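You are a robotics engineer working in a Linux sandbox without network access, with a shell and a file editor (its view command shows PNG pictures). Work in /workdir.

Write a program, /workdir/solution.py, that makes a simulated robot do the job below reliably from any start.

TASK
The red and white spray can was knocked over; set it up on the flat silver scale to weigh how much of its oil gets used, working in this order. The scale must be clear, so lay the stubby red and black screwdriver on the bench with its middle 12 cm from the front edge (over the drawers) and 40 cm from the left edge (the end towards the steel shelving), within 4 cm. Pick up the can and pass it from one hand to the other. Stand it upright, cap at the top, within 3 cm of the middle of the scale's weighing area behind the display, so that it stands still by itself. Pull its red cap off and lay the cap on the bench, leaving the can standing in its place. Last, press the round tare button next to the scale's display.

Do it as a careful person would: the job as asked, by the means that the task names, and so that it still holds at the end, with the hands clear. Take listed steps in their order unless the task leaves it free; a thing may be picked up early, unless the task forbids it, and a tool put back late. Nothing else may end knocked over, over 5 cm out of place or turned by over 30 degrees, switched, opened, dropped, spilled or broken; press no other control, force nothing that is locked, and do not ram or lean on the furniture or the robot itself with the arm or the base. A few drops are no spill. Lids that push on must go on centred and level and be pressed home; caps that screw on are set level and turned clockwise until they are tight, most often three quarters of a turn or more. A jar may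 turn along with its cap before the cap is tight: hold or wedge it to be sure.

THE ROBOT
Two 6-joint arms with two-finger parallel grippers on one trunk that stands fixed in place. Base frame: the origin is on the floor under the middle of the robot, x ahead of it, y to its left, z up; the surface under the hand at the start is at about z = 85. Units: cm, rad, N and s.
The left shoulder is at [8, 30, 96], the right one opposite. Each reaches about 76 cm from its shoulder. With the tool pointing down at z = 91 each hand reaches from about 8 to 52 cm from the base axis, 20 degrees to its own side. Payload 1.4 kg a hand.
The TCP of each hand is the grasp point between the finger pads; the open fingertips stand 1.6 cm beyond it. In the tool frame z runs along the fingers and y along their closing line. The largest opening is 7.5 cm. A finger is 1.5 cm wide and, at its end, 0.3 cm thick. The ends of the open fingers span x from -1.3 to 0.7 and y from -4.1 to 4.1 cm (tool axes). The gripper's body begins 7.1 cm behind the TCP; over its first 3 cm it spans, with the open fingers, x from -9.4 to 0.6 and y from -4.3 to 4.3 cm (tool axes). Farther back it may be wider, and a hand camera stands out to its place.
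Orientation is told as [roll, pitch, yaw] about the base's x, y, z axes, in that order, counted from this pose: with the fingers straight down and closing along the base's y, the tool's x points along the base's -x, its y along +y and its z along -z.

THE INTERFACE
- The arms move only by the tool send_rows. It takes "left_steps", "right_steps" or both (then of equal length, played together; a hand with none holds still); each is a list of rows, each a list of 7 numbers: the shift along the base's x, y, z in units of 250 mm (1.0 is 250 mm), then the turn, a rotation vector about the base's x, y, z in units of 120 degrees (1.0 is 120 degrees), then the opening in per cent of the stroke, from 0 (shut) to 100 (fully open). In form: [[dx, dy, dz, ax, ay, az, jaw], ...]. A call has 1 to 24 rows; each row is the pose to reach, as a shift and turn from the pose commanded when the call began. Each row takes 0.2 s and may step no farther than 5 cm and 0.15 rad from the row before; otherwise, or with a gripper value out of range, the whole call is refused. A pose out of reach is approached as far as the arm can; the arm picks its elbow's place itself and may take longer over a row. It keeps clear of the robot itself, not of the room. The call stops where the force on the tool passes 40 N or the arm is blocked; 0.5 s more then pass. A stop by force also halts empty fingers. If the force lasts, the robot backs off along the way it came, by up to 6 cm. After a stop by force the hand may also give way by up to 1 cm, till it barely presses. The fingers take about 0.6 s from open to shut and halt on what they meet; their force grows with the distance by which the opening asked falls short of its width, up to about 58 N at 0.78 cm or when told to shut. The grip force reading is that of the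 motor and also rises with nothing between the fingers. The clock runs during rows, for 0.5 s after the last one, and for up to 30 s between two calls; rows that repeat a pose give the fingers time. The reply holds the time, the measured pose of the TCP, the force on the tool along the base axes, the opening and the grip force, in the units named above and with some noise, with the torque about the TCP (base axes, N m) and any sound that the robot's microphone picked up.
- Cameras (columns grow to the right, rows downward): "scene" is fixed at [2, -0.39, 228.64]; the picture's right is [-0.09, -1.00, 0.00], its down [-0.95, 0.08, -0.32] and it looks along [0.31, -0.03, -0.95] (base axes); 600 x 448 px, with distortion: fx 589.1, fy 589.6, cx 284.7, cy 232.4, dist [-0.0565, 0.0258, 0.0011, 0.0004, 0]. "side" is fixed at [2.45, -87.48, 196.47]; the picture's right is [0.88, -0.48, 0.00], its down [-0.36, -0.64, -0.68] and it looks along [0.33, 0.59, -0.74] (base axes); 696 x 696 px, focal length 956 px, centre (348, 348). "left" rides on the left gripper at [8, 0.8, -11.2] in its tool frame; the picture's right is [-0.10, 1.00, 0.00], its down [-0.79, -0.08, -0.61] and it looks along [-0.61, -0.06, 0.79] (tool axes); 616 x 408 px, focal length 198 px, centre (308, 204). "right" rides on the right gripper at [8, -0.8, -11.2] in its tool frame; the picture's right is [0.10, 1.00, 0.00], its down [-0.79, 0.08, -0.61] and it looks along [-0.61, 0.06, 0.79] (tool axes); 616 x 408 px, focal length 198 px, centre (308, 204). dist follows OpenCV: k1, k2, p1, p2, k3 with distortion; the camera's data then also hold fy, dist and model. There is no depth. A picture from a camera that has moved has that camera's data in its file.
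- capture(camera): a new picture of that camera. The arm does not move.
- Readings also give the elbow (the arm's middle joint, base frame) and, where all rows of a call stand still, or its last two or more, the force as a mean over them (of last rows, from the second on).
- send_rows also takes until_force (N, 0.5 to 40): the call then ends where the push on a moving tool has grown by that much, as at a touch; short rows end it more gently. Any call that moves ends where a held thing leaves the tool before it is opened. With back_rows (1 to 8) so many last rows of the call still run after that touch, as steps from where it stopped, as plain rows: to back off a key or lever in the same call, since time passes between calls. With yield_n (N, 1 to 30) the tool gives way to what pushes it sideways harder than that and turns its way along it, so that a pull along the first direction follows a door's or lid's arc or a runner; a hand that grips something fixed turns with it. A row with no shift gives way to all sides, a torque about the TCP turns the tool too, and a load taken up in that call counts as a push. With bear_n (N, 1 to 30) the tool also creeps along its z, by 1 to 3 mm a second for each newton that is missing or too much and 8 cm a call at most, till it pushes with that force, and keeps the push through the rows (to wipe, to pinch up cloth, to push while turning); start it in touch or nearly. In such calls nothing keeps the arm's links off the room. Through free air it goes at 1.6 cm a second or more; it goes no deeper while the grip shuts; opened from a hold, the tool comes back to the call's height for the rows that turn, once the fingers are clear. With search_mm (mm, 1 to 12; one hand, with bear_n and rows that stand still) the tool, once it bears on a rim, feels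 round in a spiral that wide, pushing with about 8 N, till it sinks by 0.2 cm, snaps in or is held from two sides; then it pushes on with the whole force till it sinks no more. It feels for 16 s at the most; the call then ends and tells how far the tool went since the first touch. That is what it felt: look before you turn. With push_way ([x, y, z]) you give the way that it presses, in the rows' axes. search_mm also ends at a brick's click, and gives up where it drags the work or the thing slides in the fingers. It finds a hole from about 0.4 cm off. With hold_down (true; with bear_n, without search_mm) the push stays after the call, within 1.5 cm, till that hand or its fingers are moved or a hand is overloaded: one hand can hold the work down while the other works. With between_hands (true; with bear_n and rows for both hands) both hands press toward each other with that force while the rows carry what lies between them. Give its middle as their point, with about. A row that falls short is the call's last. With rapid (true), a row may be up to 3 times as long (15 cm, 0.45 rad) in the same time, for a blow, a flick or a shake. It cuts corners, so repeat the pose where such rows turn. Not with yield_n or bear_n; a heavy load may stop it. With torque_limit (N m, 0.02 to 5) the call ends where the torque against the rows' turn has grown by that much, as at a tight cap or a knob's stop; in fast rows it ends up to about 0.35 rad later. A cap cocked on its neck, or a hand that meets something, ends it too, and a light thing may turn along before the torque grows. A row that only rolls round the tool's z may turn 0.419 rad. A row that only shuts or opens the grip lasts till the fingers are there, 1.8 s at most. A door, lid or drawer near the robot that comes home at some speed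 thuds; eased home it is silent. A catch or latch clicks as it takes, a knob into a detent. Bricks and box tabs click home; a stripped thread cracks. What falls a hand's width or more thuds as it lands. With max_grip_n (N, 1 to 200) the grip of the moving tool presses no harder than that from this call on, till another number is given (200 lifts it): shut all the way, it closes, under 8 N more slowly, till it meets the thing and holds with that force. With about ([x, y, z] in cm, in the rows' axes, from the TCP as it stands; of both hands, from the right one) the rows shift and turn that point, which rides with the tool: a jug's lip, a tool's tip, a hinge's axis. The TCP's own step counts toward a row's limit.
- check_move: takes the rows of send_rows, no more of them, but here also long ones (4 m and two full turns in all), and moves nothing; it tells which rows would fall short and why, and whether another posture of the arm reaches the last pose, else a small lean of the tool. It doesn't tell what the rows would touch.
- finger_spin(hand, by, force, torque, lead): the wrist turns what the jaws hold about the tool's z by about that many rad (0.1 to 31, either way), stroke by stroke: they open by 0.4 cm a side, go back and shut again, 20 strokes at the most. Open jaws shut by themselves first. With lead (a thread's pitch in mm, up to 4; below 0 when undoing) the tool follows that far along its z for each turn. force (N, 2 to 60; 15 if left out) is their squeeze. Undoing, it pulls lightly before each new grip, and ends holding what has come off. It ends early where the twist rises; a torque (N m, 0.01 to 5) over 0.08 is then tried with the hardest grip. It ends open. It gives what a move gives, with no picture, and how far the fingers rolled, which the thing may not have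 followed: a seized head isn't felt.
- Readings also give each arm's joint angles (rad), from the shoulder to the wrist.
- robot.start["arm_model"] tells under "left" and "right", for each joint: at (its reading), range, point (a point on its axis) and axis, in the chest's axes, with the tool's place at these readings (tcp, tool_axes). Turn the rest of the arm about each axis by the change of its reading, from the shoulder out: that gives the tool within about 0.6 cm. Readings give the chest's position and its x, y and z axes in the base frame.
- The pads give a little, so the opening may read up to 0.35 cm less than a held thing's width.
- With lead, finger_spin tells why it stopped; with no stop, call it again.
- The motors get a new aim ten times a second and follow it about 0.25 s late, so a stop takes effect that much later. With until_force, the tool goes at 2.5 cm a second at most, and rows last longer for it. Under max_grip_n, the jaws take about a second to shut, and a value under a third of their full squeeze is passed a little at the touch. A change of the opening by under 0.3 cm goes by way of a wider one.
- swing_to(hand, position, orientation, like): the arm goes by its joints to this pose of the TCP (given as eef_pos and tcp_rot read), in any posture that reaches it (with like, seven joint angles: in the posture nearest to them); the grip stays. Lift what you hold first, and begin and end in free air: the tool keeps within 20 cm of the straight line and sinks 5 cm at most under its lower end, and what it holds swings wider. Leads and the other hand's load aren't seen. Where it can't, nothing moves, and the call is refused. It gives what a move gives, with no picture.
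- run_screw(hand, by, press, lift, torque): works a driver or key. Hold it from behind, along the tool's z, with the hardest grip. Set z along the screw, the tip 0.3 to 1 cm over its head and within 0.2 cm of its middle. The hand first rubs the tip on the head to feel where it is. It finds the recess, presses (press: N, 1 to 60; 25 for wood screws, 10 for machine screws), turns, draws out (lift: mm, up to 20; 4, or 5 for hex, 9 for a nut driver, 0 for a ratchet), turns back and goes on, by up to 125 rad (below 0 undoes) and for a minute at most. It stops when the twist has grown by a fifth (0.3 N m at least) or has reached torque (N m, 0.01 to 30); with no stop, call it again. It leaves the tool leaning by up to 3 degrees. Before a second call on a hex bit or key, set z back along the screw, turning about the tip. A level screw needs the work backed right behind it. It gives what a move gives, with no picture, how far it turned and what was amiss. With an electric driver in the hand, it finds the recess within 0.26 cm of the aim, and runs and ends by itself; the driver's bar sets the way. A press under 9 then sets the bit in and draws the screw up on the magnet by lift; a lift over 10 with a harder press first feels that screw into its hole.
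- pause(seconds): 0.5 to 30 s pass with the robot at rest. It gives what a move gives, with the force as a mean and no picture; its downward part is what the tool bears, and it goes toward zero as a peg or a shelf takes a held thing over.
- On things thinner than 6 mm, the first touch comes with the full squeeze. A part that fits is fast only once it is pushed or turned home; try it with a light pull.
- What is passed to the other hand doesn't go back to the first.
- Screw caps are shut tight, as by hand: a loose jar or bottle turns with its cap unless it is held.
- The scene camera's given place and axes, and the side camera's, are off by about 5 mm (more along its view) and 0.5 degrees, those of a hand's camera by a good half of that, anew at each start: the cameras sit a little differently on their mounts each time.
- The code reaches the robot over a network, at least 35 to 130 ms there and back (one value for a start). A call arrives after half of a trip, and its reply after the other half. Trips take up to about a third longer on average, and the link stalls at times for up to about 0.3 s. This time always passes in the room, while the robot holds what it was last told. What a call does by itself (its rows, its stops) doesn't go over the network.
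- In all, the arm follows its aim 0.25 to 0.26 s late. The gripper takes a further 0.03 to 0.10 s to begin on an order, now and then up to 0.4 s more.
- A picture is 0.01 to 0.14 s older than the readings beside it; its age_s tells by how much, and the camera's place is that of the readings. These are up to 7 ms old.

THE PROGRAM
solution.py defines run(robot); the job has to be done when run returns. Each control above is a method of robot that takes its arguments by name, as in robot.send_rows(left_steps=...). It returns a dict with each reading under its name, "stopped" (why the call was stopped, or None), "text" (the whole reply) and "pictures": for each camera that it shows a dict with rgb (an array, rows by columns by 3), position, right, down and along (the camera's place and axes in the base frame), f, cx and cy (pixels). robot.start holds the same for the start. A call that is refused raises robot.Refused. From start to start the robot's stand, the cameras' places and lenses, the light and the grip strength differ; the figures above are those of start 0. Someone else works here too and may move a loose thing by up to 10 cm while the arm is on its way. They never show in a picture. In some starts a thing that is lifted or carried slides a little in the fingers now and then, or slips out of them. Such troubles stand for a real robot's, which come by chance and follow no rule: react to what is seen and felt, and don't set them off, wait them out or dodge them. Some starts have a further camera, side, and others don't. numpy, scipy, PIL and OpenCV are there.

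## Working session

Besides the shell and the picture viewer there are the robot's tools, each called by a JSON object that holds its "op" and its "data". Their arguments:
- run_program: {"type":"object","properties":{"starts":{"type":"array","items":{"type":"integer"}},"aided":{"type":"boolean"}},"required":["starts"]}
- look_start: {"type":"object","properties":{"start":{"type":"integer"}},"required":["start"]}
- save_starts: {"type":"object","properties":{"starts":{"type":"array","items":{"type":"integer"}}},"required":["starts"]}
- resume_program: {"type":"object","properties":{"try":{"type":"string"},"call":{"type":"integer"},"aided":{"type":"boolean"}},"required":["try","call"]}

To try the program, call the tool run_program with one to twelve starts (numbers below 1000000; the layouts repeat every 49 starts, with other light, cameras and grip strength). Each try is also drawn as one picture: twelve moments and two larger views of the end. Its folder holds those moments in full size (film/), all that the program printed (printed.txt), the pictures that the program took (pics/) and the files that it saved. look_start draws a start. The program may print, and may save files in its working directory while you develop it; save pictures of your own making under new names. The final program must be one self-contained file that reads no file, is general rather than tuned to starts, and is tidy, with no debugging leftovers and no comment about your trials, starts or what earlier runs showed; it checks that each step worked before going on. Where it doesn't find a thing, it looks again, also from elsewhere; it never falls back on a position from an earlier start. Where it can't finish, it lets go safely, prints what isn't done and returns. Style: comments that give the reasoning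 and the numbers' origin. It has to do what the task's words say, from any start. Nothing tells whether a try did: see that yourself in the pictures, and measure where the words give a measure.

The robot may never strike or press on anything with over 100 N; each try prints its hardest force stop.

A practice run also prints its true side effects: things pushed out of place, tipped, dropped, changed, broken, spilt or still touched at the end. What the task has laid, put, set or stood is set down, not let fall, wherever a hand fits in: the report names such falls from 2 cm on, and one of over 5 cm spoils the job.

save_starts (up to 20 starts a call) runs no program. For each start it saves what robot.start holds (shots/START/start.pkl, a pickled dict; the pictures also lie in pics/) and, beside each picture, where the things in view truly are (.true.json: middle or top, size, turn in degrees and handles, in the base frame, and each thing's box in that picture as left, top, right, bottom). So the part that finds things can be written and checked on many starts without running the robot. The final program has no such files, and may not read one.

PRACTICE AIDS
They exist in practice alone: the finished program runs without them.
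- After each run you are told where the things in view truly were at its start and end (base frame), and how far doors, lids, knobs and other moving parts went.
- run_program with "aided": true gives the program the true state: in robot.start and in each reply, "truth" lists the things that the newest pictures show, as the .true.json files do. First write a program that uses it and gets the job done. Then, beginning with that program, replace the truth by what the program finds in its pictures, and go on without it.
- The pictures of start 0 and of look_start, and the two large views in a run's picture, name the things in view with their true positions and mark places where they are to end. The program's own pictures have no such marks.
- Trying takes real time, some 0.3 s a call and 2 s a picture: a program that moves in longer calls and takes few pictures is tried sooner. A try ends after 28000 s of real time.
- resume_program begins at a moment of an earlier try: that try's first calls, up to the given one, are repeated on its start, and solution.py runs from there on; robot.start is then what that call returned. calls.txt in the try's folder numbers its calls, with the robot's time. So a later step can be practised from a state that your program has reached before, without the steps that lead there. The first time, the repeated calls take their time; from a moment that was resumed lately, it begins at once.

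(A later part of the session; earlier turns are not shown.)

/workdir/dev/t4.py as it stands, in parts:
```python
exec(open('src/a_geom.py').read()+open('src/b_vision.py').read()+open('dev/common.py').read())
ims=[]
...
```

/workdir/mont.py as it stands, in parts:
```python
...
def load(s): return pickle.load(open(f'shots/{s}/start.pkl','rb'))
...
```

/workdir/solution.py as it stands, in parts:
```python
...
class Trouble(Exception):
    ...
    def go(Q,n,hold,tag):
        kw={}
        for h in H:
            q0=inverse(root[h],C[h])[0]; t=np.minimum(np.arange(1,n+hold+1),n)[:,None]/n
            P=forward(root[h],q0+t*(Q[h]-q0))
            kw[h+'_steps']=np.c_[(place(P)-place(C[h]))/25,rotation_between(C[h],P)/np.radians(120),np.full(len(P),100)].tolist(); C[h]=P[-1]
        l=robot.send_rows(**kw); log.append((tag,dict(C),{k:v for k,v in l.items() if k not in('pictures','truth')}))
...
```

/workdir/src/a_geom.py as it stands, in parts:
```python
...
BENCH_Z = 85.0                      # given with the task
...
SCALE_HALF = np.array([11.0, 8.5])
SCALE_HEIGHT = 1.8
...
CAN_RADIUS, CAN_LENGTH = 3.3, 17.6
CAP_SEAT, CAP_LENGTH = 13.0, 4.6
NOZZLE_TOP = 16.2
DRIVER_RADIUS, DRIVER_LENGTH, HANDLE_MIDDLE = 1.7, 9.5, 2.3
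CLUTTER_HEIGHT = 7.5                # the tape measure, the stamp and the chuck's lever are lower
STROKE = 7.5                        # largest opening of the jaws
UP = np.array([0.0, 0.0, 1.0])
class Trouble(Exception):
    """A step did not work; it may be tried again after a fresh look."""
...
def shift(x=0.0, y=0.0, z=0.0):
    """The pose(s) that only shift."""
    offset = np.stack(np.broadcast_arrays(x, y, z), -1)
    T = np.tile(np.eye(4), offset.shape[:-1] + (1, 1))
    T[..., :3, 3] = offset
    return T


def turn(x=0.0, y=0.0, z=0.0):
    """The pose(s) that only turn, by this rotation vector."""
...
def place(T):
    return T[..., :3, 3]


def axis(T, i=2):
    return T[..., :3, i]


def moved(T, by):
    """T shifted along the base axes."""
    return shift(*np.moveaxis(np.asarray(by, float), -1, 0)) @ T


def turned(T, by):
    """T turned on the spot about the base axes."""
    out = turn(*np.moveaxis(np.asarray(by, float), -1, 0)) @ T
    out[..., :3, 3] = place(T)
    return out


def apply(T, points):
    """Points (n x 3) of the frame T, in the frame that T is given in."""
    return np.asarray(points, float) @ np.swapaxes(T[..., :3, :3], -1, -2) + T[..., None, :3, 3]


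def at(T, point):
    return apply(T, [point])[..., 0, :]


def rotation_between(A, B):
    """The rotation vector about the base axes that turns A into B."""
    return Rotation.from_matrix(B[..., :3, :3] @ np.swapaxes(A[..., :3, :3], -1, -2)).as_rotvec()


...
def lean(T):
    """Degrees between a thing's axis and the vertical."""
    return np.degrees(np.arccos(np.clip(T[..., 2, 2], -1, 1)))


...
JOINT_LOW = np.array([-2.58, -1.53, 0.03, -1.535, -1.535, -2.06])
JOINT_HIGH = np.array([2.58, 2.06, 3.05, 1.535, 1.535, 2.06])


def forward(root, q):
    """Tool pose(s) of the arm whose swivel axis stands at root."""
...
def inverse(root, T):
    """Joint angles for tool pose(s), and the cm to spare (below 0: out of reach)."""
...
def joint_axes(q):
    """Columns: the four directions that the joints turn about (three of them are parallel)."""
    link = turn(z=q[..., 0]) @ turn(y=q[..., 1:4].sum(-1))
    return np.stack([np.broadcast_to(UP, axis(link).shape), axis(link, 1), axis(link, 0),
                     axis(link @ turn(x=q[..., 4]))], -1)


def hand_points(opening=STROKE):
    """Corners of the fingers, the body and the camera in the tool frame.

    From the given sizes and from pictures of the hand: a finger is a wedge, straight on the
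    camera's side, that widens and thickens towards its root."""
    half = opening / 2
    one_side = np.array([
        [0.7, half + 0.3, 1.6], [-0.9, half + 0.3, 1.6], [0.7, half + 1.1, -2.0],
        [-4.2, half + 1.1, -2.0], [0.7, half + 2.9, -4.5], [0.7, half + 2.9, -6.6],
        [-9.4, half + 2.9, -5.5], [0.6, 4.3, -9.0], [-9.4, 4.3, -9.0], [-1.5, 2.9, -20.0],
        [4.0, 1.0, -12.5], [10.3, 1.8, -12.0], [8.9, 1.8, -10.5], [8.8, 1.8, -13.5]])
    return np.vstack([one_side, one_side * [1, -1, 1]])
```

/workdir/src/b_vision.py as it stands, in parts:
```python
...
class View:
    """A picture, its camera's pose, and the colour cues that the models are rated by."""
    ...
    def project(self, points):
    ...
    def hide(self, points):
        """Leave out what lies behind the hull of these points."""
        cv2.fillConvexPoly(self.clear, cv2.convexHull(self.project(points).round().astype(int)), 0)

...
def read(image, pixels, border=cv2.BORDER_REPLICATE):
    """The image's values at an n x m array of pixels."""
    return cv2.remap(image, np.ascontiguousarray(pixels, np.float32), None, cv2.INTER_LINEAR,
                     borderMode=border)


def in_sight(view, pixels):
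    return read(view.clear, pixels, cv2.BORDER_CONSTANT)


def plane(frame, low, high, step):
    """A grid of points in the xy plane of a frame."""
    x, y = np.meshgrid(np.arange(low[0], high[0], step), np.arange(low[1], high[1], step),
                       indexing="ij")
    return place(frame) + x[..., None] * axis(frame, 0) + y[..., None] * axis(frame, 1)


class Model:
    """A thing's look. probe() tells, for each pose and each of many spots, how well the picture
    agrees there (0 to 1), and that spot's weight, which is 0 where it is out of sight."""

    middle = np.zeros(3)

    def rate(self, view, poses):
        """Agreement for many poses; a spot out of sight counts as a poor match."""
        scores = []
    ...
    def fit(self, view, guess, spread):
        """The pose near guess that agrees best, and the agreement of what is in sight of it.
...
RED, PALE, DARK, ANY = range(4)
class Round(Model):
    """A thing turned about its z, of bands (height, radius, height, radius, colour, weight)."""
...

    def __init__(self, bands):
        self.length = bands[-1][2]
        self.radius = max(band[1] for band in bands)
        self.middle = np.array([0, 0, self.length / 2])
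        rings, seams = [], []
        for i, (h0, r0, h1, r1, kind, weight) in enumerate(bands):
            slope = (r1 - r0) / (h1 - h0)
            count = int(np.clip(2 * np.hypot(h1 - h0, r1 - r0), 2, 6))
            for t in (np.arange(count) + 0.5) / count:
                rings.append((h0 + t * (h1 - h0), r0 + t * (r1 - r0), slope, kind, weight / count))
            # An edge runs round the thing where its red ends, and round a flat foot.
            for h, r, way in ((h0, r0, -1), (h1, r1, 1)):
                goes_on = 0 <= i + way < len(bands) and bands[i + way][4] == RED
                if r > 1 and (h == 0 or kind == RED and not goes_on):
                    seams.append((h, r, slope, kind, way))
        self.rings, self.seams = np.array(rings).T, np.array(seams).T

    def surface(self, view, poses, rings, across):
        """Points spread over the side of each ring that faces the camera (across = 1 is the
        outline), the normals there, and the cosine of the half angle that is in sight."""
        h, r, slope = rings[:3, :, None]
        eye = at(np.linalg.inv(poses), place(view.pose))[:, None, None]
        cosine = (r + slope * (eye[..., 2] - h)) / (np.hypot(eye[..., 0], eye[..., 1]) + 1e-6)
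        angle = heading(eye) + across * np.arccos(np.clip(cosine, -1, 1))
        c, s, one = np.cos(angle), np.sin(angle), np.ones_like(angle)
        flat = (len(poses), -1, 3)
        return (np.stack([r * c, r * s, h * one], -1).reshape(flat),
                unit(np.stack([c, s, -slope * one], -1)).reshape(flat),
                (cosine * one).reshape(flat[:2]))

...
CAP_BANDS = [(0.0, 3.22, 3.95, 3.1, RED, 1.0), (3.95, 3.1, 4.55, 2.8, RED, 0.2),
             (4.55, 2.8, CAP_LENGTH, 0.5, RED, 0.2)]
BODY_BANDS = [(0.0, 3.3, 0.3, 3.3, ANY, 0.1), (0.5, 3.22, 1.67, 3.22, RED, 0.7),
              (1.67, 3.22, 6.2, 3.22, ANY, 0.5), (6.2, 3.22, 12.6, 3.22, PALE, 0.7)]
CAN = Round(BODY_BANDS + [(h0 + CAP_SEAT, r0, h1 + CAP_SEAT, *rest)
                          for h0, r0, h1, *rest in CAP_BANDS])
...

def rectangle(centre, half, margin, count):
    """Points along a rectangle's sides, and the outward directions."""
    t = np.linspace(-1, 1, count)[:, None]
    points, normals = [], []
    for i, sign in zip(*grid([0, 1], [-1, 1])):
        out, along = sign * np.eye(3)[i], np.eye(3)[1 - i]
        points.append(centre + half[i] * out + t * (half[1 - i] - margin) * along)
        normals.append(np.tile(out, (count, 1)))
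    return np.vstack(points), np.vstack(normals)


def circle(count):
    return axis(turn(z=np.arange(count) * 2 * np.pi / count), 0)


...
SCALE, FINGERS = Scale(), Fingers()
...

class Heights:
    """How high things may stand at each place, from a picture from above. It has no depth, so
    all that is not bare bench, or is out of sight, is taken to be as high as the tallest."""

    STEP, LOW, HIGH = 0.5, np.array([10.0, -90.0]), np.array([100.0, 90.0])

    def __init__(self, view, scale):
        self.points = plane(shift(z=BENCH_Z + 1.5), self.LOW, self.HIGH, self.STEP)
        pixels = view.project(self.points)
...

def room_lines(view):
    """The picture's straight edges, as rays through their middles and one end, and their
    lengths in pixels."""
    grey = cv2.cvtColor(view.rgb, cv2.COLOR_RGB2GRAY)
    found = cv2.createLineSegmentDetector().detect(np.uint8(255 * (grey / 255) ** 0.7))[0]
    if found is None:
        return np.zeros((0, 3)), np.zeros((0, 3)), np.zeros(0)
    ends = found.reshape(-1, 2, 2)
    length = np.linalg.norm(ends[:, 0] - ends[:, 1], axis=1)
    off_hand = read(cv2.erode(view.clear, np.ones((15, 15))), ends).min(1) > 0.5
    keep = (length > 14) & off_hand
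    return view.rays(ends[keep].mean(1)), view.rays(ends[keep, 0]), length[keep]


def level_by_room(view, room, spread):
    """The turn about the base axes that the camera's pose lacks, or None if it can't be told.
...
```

View /workdir/v/a.png

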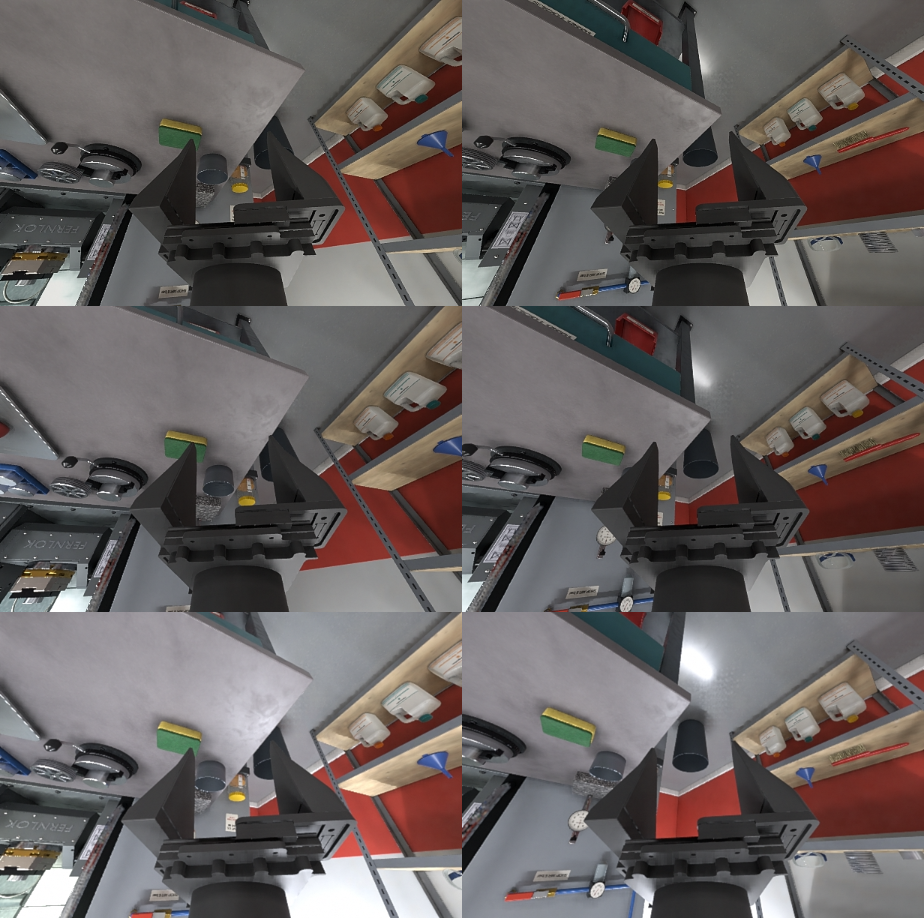

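```bash
cd /workdir; python - <<'E'
import re
s=open('src/a_geom.py').read()
i=s.index('def hand_points')
s=s[:i]+'''def finger_corners(opening):
    """One finger in the tool frame, from the given sizes and from pictures of the hand: a wedge,
    straight on the camera's side, that widens and thickens towards its root."""
    return np.array([[0.7, 2.9, -6.6], [0.7, 2.9, -4.5], [0.7, 1.1, -2.0], [0.7, 0.3, 1.6],
                     [-0.9, 0.3, 1.6], [-4.2, 1.1, -2.0], [-6.0, 2.4, -4.0], [-9.4, 2.9, -5.5],
                     [-9.4, 0.0, -5.5], [-6.0, 0.0, -4.0], [-0.9, 0.0, 1.6], [0.7, 0.0, 1.6]]
                    ) + [0, opening / 2, 0]


BODY_CORNERS = np.array([[0.6, 0.0, -7.1], [0.6, 4.3, -7.1], [0.6, 4.3, -11.0], [-9.4, 4.3, -11.0],
                         [-9.4, 4.3, -7.1], [-9.4, 0.0, -7.1]])
CAMERA_CORNERS = np.array([[-1.5, 2.9, -20.0], [4.0, 1.0, -12.5], [8.9, 1.8, -10.5],
                           [10.3, 1.8, -12.0], [8.8, 1.8, -13.5]])
MIRROR = np.array([1, -1, 1])       # from one side of the hand to the other


def hand_points(opening=STROKE):
    """Points about 2 cm apart along the edges of the fingers, the body and the camera."""
    side = np.vstack([np.linspace(a, b, 1 + int(np.linalg.norm(b - a) / 2.5), endpoint=False)
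                      for corners in (finger_corners(opening), BODY_CORNERS, CAMERA_CORNERS)
                      for a, b in zip(corners, [*corners[1:], corners[-1]])])
    return np.vstack([side, side * MIRROR])
'''
open('src/a_geom.py','w').write(s)

s=open('src/b_vision.py').read()
s=s.replace('''    def __init__(self, bands):
        self.length = bands[-1][2]
        self.radius = max(band[1] for band in bands)
        self.middle = np.array([0, 0, self.length / 2])
''','''    def __init__(self, name, length, newtons, bands):
        self.name, self.length, self.newtons = name, length, newtons
        self.radius = max(band[1] for band in bands)
        self.middle = np.array([0, 0, bands[-1][2] / 2])
''')
s=s.replace('''    def surface(self, view, poses, rings, across):''','''    def hull(self, pose):
        """Points of a cylinder round the thing."""
        return apply(pose, np.vstack([self.radius * circle(12) + height * UP
                                      for height in np.linspace(0, self.length, 5)]))

    def surface(self, view, poses, rings, across):''')
i=s.index('CAN = Round('); j=s.index('def rectangle')
s=s[:i]+'''CAN = Round("can", CAN_LENGTH, 2.6, BODY_BANDS + [(h0 + CAP_SEAT, r0, h1 + CAP_SEAT, *rest)
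                                                  for h0, r0, h1, *rest in CAP_BANDS])
OPEN_CAN = Round("can", NOZZLE_TOP, 2.5, BODY_BANDS)
CAP = Round("cap", CAP_LENGTH, 0.1, CAP_BANDS)
DRIVER = Round("screwdriver", DRIVER_LENGTH, 0.8, [
    (0.0, 0.3, 0.5, 1.25, RED, 0.4), (0.5, 1.25, 0.92, 1.73, RED, 0.4),
    (0.92, 1.73, 2.4, 1.7, DARK, 0.6), (2.4, 1.7, 4.07, 1.35, DARK, 0.5),
    (4.07, 1.15, 5.15, 1.1, RED, 0.6)])


'''+s[j:]
i=s.index('class Heights'); j=s.index('def room_lines')
s=s[:i]+'''def beside(scale, points):
    """How far points lie outside the scale's outline (below 0: over it)."""
    return (abs((points - place(scale)) @ scale[:3, :2]) - SCALE_HALF).max(-1)


def surface_under(scale, points):
    return BENCH_Z + SCALE_HEIGHT * (beside(scale, points) < 0)


class Heights:
    """How high things may stand at each place, from a picture from above. It has no depth, so
    all that is not bare bench, or is out of sight, is taken to be as high as the tallest."""

    STEP, LOW, HIGH = 0.5, np.array([10.0, -90.0]), np.array([100.0, 90.0])

    def __init__(self, view, scale, front):
        self.scale = scale
        self.points = plane(shift(z=BENCH_Z + 1.5), self.LOW, self.HIGH, self.STEP)
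        pixels = view.project(self.points)
        tone = cv2.GaussianBlur(read(view.tone, pixels), (0, 0), 0.8)
        outside = beside(scale, self.points)
        bench = np.median(tone[(outside > 2) & (outside < 10)], axis=0)
        edge = np.linalg.norm(cv2.morphologyEx(tone, cv2.MORPH_GRADIENT, np.ones((3, 3))), axis=-1)
        thing = ((edge > 0.18) | (abs(tone - bench) > [0.6, 0.25, 0.25]).any(-1)) & (outside > 1.8)
        thing |= in_sight(view, pixels) < 0.5
        thing &= (self.points - place(front)) @ axis(front, 0) > 2      # not the edge or the floor
        thing = cv2.morphologyEx(np.uint8(thing), cv2.MORPH_CLOSE, np.ones((7, 7)))
        thing = cv2.morphologyEx(thing, cv2.MORPH_OPEN, np.ones((2, 2)))
        self.top = np.float32(np.where(thing & (outside > 1.8), BENCH_Z + CLUTTER_HEIGHT,
                                       surface_under(scale, self.points)))

    def footprint(self, model, pose, margin):
        cells = np.round((model.hull(pose)[:, :2] - self.LOW) / self.STEP).astype(np.int32)
        area = np.zeros(self.top.shape, np.uint8)
        cv2.fillConvexPoly(area, cv2.convexHull(cells[:, ::-1].copy()), 1)
        return self.widened(area, margin) > 0

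    def enter(self, model, pose):
        self.top[self.footprint(model, pose, 0)] = model.hull(pose)[:, 2].max()

    def erase(self, model, pose):
        area = self.footprint(model, pose, 2.5)     # with its shadow and the slant of the view
        self.top[area] = surface_under(self.scale, self.points[area])

    def widened(self, image, radius):
        size = 2 * round(radius / self.STEP) + 1
        return cv2.dilate(image, cv2.getStructuringElement(cv2.MORPH_ELLIPSE, (size, size)))

    def near(self, points, radius):
        """The greatest height within radius of each point."""
        index = np.clip(np.round((points[..., :2] - self.LOW) / self.STEP).astype(int),
                        0, np.array(self.top.shape) - 1)
        return self.widened(self.top, radius)[index[..., 0], index[..., 1]]


'''+s[j:]
open('src/b_vision.py','w').write(s)
E
cat > src/c_arm.py <<'E'


# -------------------------------------------------------------------------------------- arms

# The joints act as springs with dry friction. The numbers come from how far the readings trail
# the commands, with and without a known weight in the hand.
STIFFNESS = 100 * np.array([80.0, 80.0, 80.0, 10.0, 10.0, 10.0])        # N cm per rad
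FRICTION = np.radians([0.2, 0.57, 0.42, 0.3, 0.3, 0.3])
TWIST_SPREAD = np.radians([0.5, 2.0, 2.0, 3.0])     # of the readings' error about joint_axes
FAST, SLOW = 4.0, 1.2                               # cm a row
NO_FORCE = np.zeros(3)


class Arm:
    """One arm with its camera. The poses that it takes and gives are where the tool truly is,
    as far as its pictures have shown how that differs from the readings."""

    def __init__(self, robot, name, readings):
        self.robot, self.name, self.readings = robot, name, readings
        self.root = np.array(robot.start["arm_model"][name]["point"][0][:2])
        self.side = np.sign(self.root[1])
        self.camera = np.linalg.inv(self.read_pose()) @ View(robot.start["pictures"][name]).pose
        self.mounts, self.levels = [], []       # what pictures showed of the fingers and the room
        self.twist, self.offset = np.zeros(4), np.zeros(3)
        self.command = self.goal = self.joints()
        self.way, self.trim = np.zeros(6), np.zeros(6)
        self.adrift = False                     # a call was cut short: the command is a guess
        self.jaw = 100.0
        self.load, self.held = None, None       # the model of what it holds, and its pose in it

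    def reading(self, what):
        return self.readings[f"{self.name}_{what}"]

    def read_pose(self):
        roll, pitch, yaw = self.reading("tcp_rot")
        return (shift(*self.reading("eef_pos")) @ turn(z=yaw) @ turn(y=pitch) @ turn(x=roll)
                @ turn(y=np.pi))

    def joints(self):
        return inverse(self.root, self.read_pose())[0]

    def pose_at(self, q):
        return moved(turned(forward(self.root, q), joint_axes(q) @ self.twist), self.offset)

    def pose(self):
        return self.pose_at(self.joints())

    def solve(self, T):
        T = moved(T, -self.offset)
        q, spare = inverse(self.root, T)
        for _ in range(3):
            q, spare = inverse(self.root, turned(T, -joint_axes(q) @ self.twist))
        return q, spare

    # Seeing

    def look(self):
        """A picture with its camera's true pose. Each also improves the arm's calibration."""
        view = View(self.robot.capture(camera=self.name)["pictures"][self.name])
        tool = view.pose @ np.linalg.inv(self.camera)
        q, opening = inverse(self.root, tool)[0], self.reading("grip_width")
        if self.jaw == 100 and len(self.mounts) < 3:
            seen, score = FINGERS.fit(view, tool, (0.25, 0.25, 0.25, 0.3, 0.3, 0.3))
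            if score > 0.4:
                error = np.linalg.inv(seen) @ tool
                self.mounts.append(np.r_[place(error), rotation_between(np.eye(4), error)])
        mount = np.median(self.mounts or [np.zeros(6)], axis=0)
        camera = shift(*mount[:3]) @ turn(*mount[3:]) @ self.camera

        view.pose = self.pose_at(q) @ camera
        for corners in (finger_corners(opening), finger_corners(opening) * MIRROR,
                        np.vstack([BODY_CORNERS, BODY_CORNERS * MIRROR]) + 0.6 * UP):
            view.hide(apply(self.pose_at(q), corners))
        lack = level_by_room(view, self.room, np.radians([3.0 if len(self.levels) < 3 else 0.7] * 3))
        if lack is not None:
            self.levels.append((joint_axes(q), joint_axes(q) @ self.twist + lack))
            axes, errors = map(np.array, zip(*self.levels))
            # One picture is good to 0.3 degrees, but now and then it is misled.
            self.twist = least_squares(
                lambda twist: np.r_[((axes @ twist - errors) / np.radians(0.3)).ravel(),
                                    0.5 * twist / TWIST_SPREAD], self.twist, loss="soft_l1").x
        view.pose = self.pose_at(q) @ camera
        return view

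    # Moving

    def send(self, commands, speed):
        """Play a path of joint commands as rows, gathering and losing speed gently."""
        commands = np.vstack([self.command, np.clip(commands, COMMAND_LOW, COMMAND_HIGH)])
        poses = forward(self.root, commands)
        rows_needed = np.cumsum(np.r_[0, 1e-6 + np.maximum(
            np.linalg.norm(np.diff(place(poses), axis=0), axis=1) / speed,
            np.linalg.norm(rotation_between(poses[:-1], poses[1:]), axis=1) / (0.033 * speed))])
        count = int(1.5 * rows_needed[-1]) + 1      # the peak speed is 1.5 times the mean
        t = np.minimum(np.arange(1, count + 2) / count, 1)      # and a row to come to rest
        eased = (3 - 2 * t) * t ** 2 * rows_needed[-1]
        path = np.array([np.interp(eased, rows_needed, joint) for joint in commands.T]).T
        for part in np.array_split(path, (len(path) + 23) // 24):
            start, poses = forward(self.root, self.command), forward(self.root, part)
            rows = np.c_[(place(poses) - place(start)) / 25,
                         rotation_between(start, poses) / np.radians(120), [self.jaw] * len(part)]
            try:
                reply = self.robot.send_rows(**{f"{self.name}_steps": rows.tolist()})
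            except self.robot.Refused as refusal:
                raise Trouble(f"a move of the {self.name} hand was refused: {refusal}")
            self.readings.update(reply)
            self.command = part[-1]
            if reply["stopped"] or "out of reach" in reply["text"]:
                self.command = self.goal = self.joints()
                self.adrift = True
                raise Trouble(f"the {self.name} hand stopped: {reply['stopped'] or 'out of reach'}")

    def effort(self, q, force, point):
        """How far the command must lie beyond q for the tool to exert force at a point of it."""
        nudged = at(forward(self.root, q[..., None, :] + 1e-4 * np.eye(6)), point)
        levers = (nudged - at(forward(self.root, q), point)[..., None, :]) / 1e-4
        return levers @ force / STIFFNESS

    def follow(self, poses, speed):
        """Go through the poses, commanding beyond them by what friction and the load take."""
        path, spare = self.solve(poses)
        if spare[-1] < 0:
            raise Trouble(f"the {self.name} hand can't reach where it has to go")
        commands = path + self.trim
        for command, step in zip(commands, np.diff(path, axis=0, prepend=[self.joints()])):
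            self.way = np.clip(self.way + step / 0.002, -1, 1)
            command += self.way * FRICTION
        if self.load:
            commands += self.effort(path, self.load.newtons * UP, at(self.held, self.load.middle))
        self.goal = path[-1]
        self.send(commands, speed)

    def move(self, goal, speed=SLOW):
        """Go along a straight line."""
        start = self.pose()
        offset = place(goal) - place(start)
        count = 2 + int(np.linalg.norm(offset) / 0.3)
        t = np.arange(1, count + 1)[:, None] / count
        self.follow(moved(turned(start, t * rotation_between(start, goal)), t * offset), speed)

    def settle(self, goal):
        """Go to goal and make up what the readings still lack, above all across the jaws."""
        for _ in range(4):
            self.move(goal)
            error = np.linalg.inv(goal) @ self.pose()
            if (abs(place(error)) < [0.25, 0.12, 0.25]).all() and lean(error) < 1:
                break
            self.trim += 0.5 * (self.goal - self.joints())

    def travel(self, goal, heights):
        """Go to a far pose evenly in all joints, so within their ranges, but raised wherever
        the hand or its load would pass less than 3 cm over something."""
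        self.trim = np.zeros(6)
        poses = self.pose_at(np.linspace(self.joints(), self.solve(goal)[0], 60))
        outline = hand_points(self.reading("grip_width"))
        if self.load:
            outline = np.vstack([outline, self.load.hull(self.held)])
        points = apply(poses, outline)
        gap = (points[..., 2] - heights.near(points, 2.5)).min(1)
        run = np.cumsum(np.r_[0, np.linalg.norm(np.diff(points[..., :2], axis=0), axis=2).max(1)])
        # The two ends are taken as free. Near them the path climbs at 2 in 1.
        wanted = np.minimum(3.0, np.minimum(gap[0] + 2 * run, gap[-1] + 2 * (run[-1] - run)))
        lift = np.maximum(0, (wanted - gap - abs(run[:, None] - run)).max(1))
        t = np.linspace(0, 1, 8)[1:, None]
        self.follow(np.concatenate([moved(poses[0], t * lift[0] * UP),
                                    moved(poses, lift[:, None] * UP),
                                    moved(goal, (1 - t) * lift[-1] * UP)]), FAST)

    def push(self, force, point=NO_FORCE):
        """Exert a force, and no torque, from where the hand was last sent."""
        extra = self.effort(self.goal, force, point)
        self.way = np.where(abs(extra) > FRICTION, np.sign(extra), self.way)
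        self.send(np.linspace(self.command, self.goal + self.trim + extra + self.way * FRICTION, 9),
                  FAST)

    def relax(self):
        """Stop pushing, so that the hand doesn't spring away when it lets go."""
        self.goal, self.way, self.trim = self.joints(), np.zeros(6), np.zeros(6)
        self.send(np.linspace(self.command, self.goal, 9), SLOW)

    def set_jaws(self, opening):
        self.jaw = float(np.clip(100 * opening / STROKE, 0, 100))
        self.send(self.command[None], SLOW)

    def grip(self, model, thing):
        """Shut on a round thing. That centres it between the jaws and turns it square to them."""
        self.set_jaws(0)
        inside = np.linalg.inv(self.pose()) @ thing
        self.load = model
        self.held = (shift(x=inside[0, 3], z=inside[2, 3])
                     @ turn(y=np.arctan2(inside[0, 2], inside[2, 2])))
        if not self.holds():
            raise Trouble(f"the {self.name} hand missed the {model.name}")

    def holds(self):
        """Whether the opening still matches the load; if not, the load is forgotten."""
        if self.load and not 0.7 < self.reading("grip_width") / (2 * self.load.radius) < 1.3:
            self.load = None
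        return self.load is not None

    def check_load(self):
        """See how the load lies in the hand now: it may have slid or swivelled on the pads."""
        model = self.load
        if not self.holds():
            raise Trouble(f"the {model.name} slipped out of the {self.name} hand")
        view = self.look()
        thing, score = model.fit(view, self.pose() @ self.held, (0.4, 0.05, 0.8, 0.5, 5, 0))
        if score > SEEN:
            self.held = np.linalg.inv(self.pose()) @ thing

    def set_down(self, goal):
        """Lower the load to goal, and on until a light push no longer makes the hand sink."""
        self.settle(moved(goal, 1.2 * UP))
        for _ in range(5):
            self.move(goal)
            before = place(self.pose())[2]
            self.push((self.load.newtons - 3.0) * UP, at(self.held, self.load.middle))
            if before - place(self.pose())[2] < 0.6:    # in free air 3 N make it 1.2 cm or more
                return
            goal = moved(goal, -0.7 * UP)
        raise Trouble(f"the {self.load.name} found nothing to rest on")

    def let_go(self):
        self.relax()
        self.load = None
        self.set_jaws(self.reading("grip_width") + 1.6)

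    def back_off(self, distance):
        """Draw the fingers straight back, as far as the arm can."""
        poses = self.pose() @ shift(z=-np.arange(0, distance + 0.1, 0.25))
        reachable = np.cumprod(np.r_[True, self.solve(poses[1:])[1] > 0.3])
        self.move(poses[reachable.sum() - 1])
E
python - <<'E'
s=open('/workdir/src/a_geom.py').read()
s=s.replace('''JOINT_HIGH = np.array([2.58, 2.06, 3.05, 1.535, 1.535, 2.06])
''','''JOINT_HIGH = np.array([2.58, 2.06, 3.05, 1.535, 1.535, 2.06])
COMMAND_LOW, COMMAND_HIGH = JOINT_LOW + [0.02, 0.02, 0.38, 0.02, 0.02, 0.02], JOINT_HIGH - 0.02
''')
open('/workdir/src/a_geom.py','w').write(s)
s=open('/workdir/src/b_vision.py').read()
s=s.replace('''class Model:''','''SEEN = 0.4      # true fits agree by 0.45 to 0.75, fits to other things by about 0.3


class Model:''')
open('/workdir/src/b_vision.py','w').write(s)
E
cat > dev/e6.py <<'E'
def run(robot):
    l=robot.start; r=l['right_tcp_rot']; C=shift(*l['right_eef_pos'])@turn(z=r[2])@turn(y=r[1])@turn(x=r[0])@turn(y=np.pi); root=(6,-30)
    q0=inverse(root,C)[0]; B=np.array([.3,.9,1.0,0,.3,0])
    def chk(Q):
        P=forward(root,np.vstack([np.linspace(q0,B,5)[1:],Q]))
        rows=np.c_[(place(P)-place(C))/25,rotation_between(C,P)/np.radians(120),np.full(len(P),100)].tolist()
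        print(robot.check_move(right_steps=rows)['text'][:520])
    def vary(j,v):
        Q=np.tile(B,(len(v),1)); Q[:,j]=v; print('joint',j,'rows 5..',v); chk(Q)
    vary(2,.24+np.array([.5,.4,.3,.25,.2,.15,.1,.05,.0]))
    vary(3,[1.,1.4,1.45,1.48,1.5,1.52,1.53])
    vary(4,[1.,1.3,1.4,1.45,1.48,1.5,1.52,1.53])
    vary(5,[1.,1.9,1.95,2,2.02,2.04,2.055])
E
cat src/a_geom.py dev/e6.py > solution.py; grep -h "out of reach" runs/006_start0/printed.txt | cut -c100-520 | head -4
```

```text
4.5] w 6.5 58.1  ['right hand out of reach, approached as far as the arm can: row 1 (row 1: the arm is stretched; short by 0.7 cm and 0.0 rad)']
3.0] w 6.5 57.9  ['right hand out of reach, approached as far as the arm can: row 1 (row 1: the arm is stretched; short by 0.6 cm and 0.0 rad)']
-2.5] w 6.47 57.4  ['right hand out of reach, approached as far as the arm can: row 1 (row 1: the arm is stretched; short by 0.4 cm and 0.0 rad)']
5.1] w 6.47 58.0  ['right hand out of reach, approached as far as the arm can: row 1 (row 1: the arm is stretched; short by 0.5 cm and 0.0 rad)']
```

{"op": "run_program", "data": {"starts": [0], "aided": true}}

```text
start 0: the program ran to its end; ended at 0 s after 4 calls; force stops 0; side effects: none; picture: runs/008_start0/film.png
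truly, at the start (base frame, cm): stubby screwdriver middle [57.8, 0.0, 88.4], turned -90.0 degrees; loading bench top [63.5, -2.5, 85.0], turned -90.0 degrees; penetrating oil can middle [59.4, -32.6, 88.3], turned -150.0 degrees; parts scale pan top [59.8, 0.0, 86.8], turned -90.0 degrees; parts scale tare button middle [49.4, -5.5, 86.9], slid to -0.0 (shut 0.0, open 0.2); oilstone middle [46.2, -33.2, 86.2], turned -1.0 degrees; sponge middle [55.0, 40.0, 86.6]; tool drawer middle [50.1, 26.0, 72.1], slid to 0.0 (shut 0.0, open 38.0); clamp drawer middle [50.1, -31.0, 72.1], slid to 0.0 (shut 0.0, open 38.0); tape measure middle [54.0, -15.0, 88.3], turned -90.0 degrees; chuck lever middle [63.9, 15.1, 89.6], turned to 90.3 degrees (shut 0.0, open 100.0); aluminium offcut middle [66.0, 48.9, 85.8], turned -90.0 degrees; left chuck jaw middle [71.8, 24.8, 91.1], slid to 0.79 (shut 0.0, open 1.0); aluminium offcut middle [64.2, 52.0, 86.1], turned -90.0 degrees; scrap tin middle [66.0, 51.0, 88.0], turned -90.0 degrees; lid middle [62.9, -38.9, 88.3], turned -150.0 degrees
truly, at the end (base frame, cm): stubby screwdriver middle [57.8, 0.0, 88.4], turned -90.0 degrees; loading bench top [63.5, -2.5, 85.0], turned -90.0 degrees; penetrating oil can middle [59.4, -32.6, 88.3], turned -150.0 degrees; parts scale pan top [59.8, 0.0, 86.8], turned -90.0 degrees; parts scale tare button middle [49.4, -5.5, 86.9], slid to -0.0 (shut 0.0, open 0.2); oilstone middle [46.2, -33.2, 86.2], turned -1.0 degrees; sponge middle [55.0, 40.0, 86.6]; tool drawer middle [50.1, 26.0, 72.1], slid to 0.0 (shut 0.0, open 38.0); clamp drawer middle [50.1, -31.0, 72.1], slid to 0.0 (shut 0.0, open 38.0); tape measure middle [54.0, -15.0, 88.3], turned -90.0 degrees; chuck lever middle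 [63.9, 15.1, 89.6], turned to 90.3 degrees (shut 0.0, open 100.0); aluminium offcut middle [66.0, 48.9, 85.8], turned -90.0 degrees; left chuck jaw middle [71.8, 24.8, 91.1], slid to 0.79 (shut 0.0, open 1.0); aluminium offcut middle [64.2, 52.0, 86.1], turned -90.0 degrees; scrap tin middle [66.0, 51.0, 88.0], turned -90.0 degrees; lid middle [62.9, -38.9, 88.3], turned -150.0 degrees
truly, parts that move: parts scale tare button slides from 0 (shut) to 2 (open) mm: -0 at the start, -0 to -0 on the way, -0 at the end; tool drawer slides from 0 (shut) to 380 (open) mm: 0 at the start, 0 to 0 on the way, 0 at the end; clamp drawer slides from 0 (shut) to 380 (open) mm: 0 at the start, 0 to 0 on the way, 0 at the end; chuck lever turns from 0 (shut) to 100 (open) degrees: 90.3 at the start, 90.3 to 90.3 on the way, 90.3 at the end; left chuck jaw slides from 0 (shut) to 10 (open) mm: 7.9 at the start, 7.9 to 7.9 on the way, 7.9 at the end
joint 2 rows 5.. [0.74 0.64 0.54 0.49 0.44 0.39 0.34 0.29 0.24]
every row is in reach
joint 3 rows 5.. [1.0, 1.4, 1.45, 1.48, 1.5, 1.52, 1.53]
every row is in reach
joint 4 rows 5.. [1.0, 1.3, 1.4, 1.45, 1.48, 1.5, 1.52, 1.53]
every row is in reach
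joint 5 rows 5.. [1.0, 1.9, 1.95, 2, 2.02, 2.04, 2.055]
every row is in reach
```

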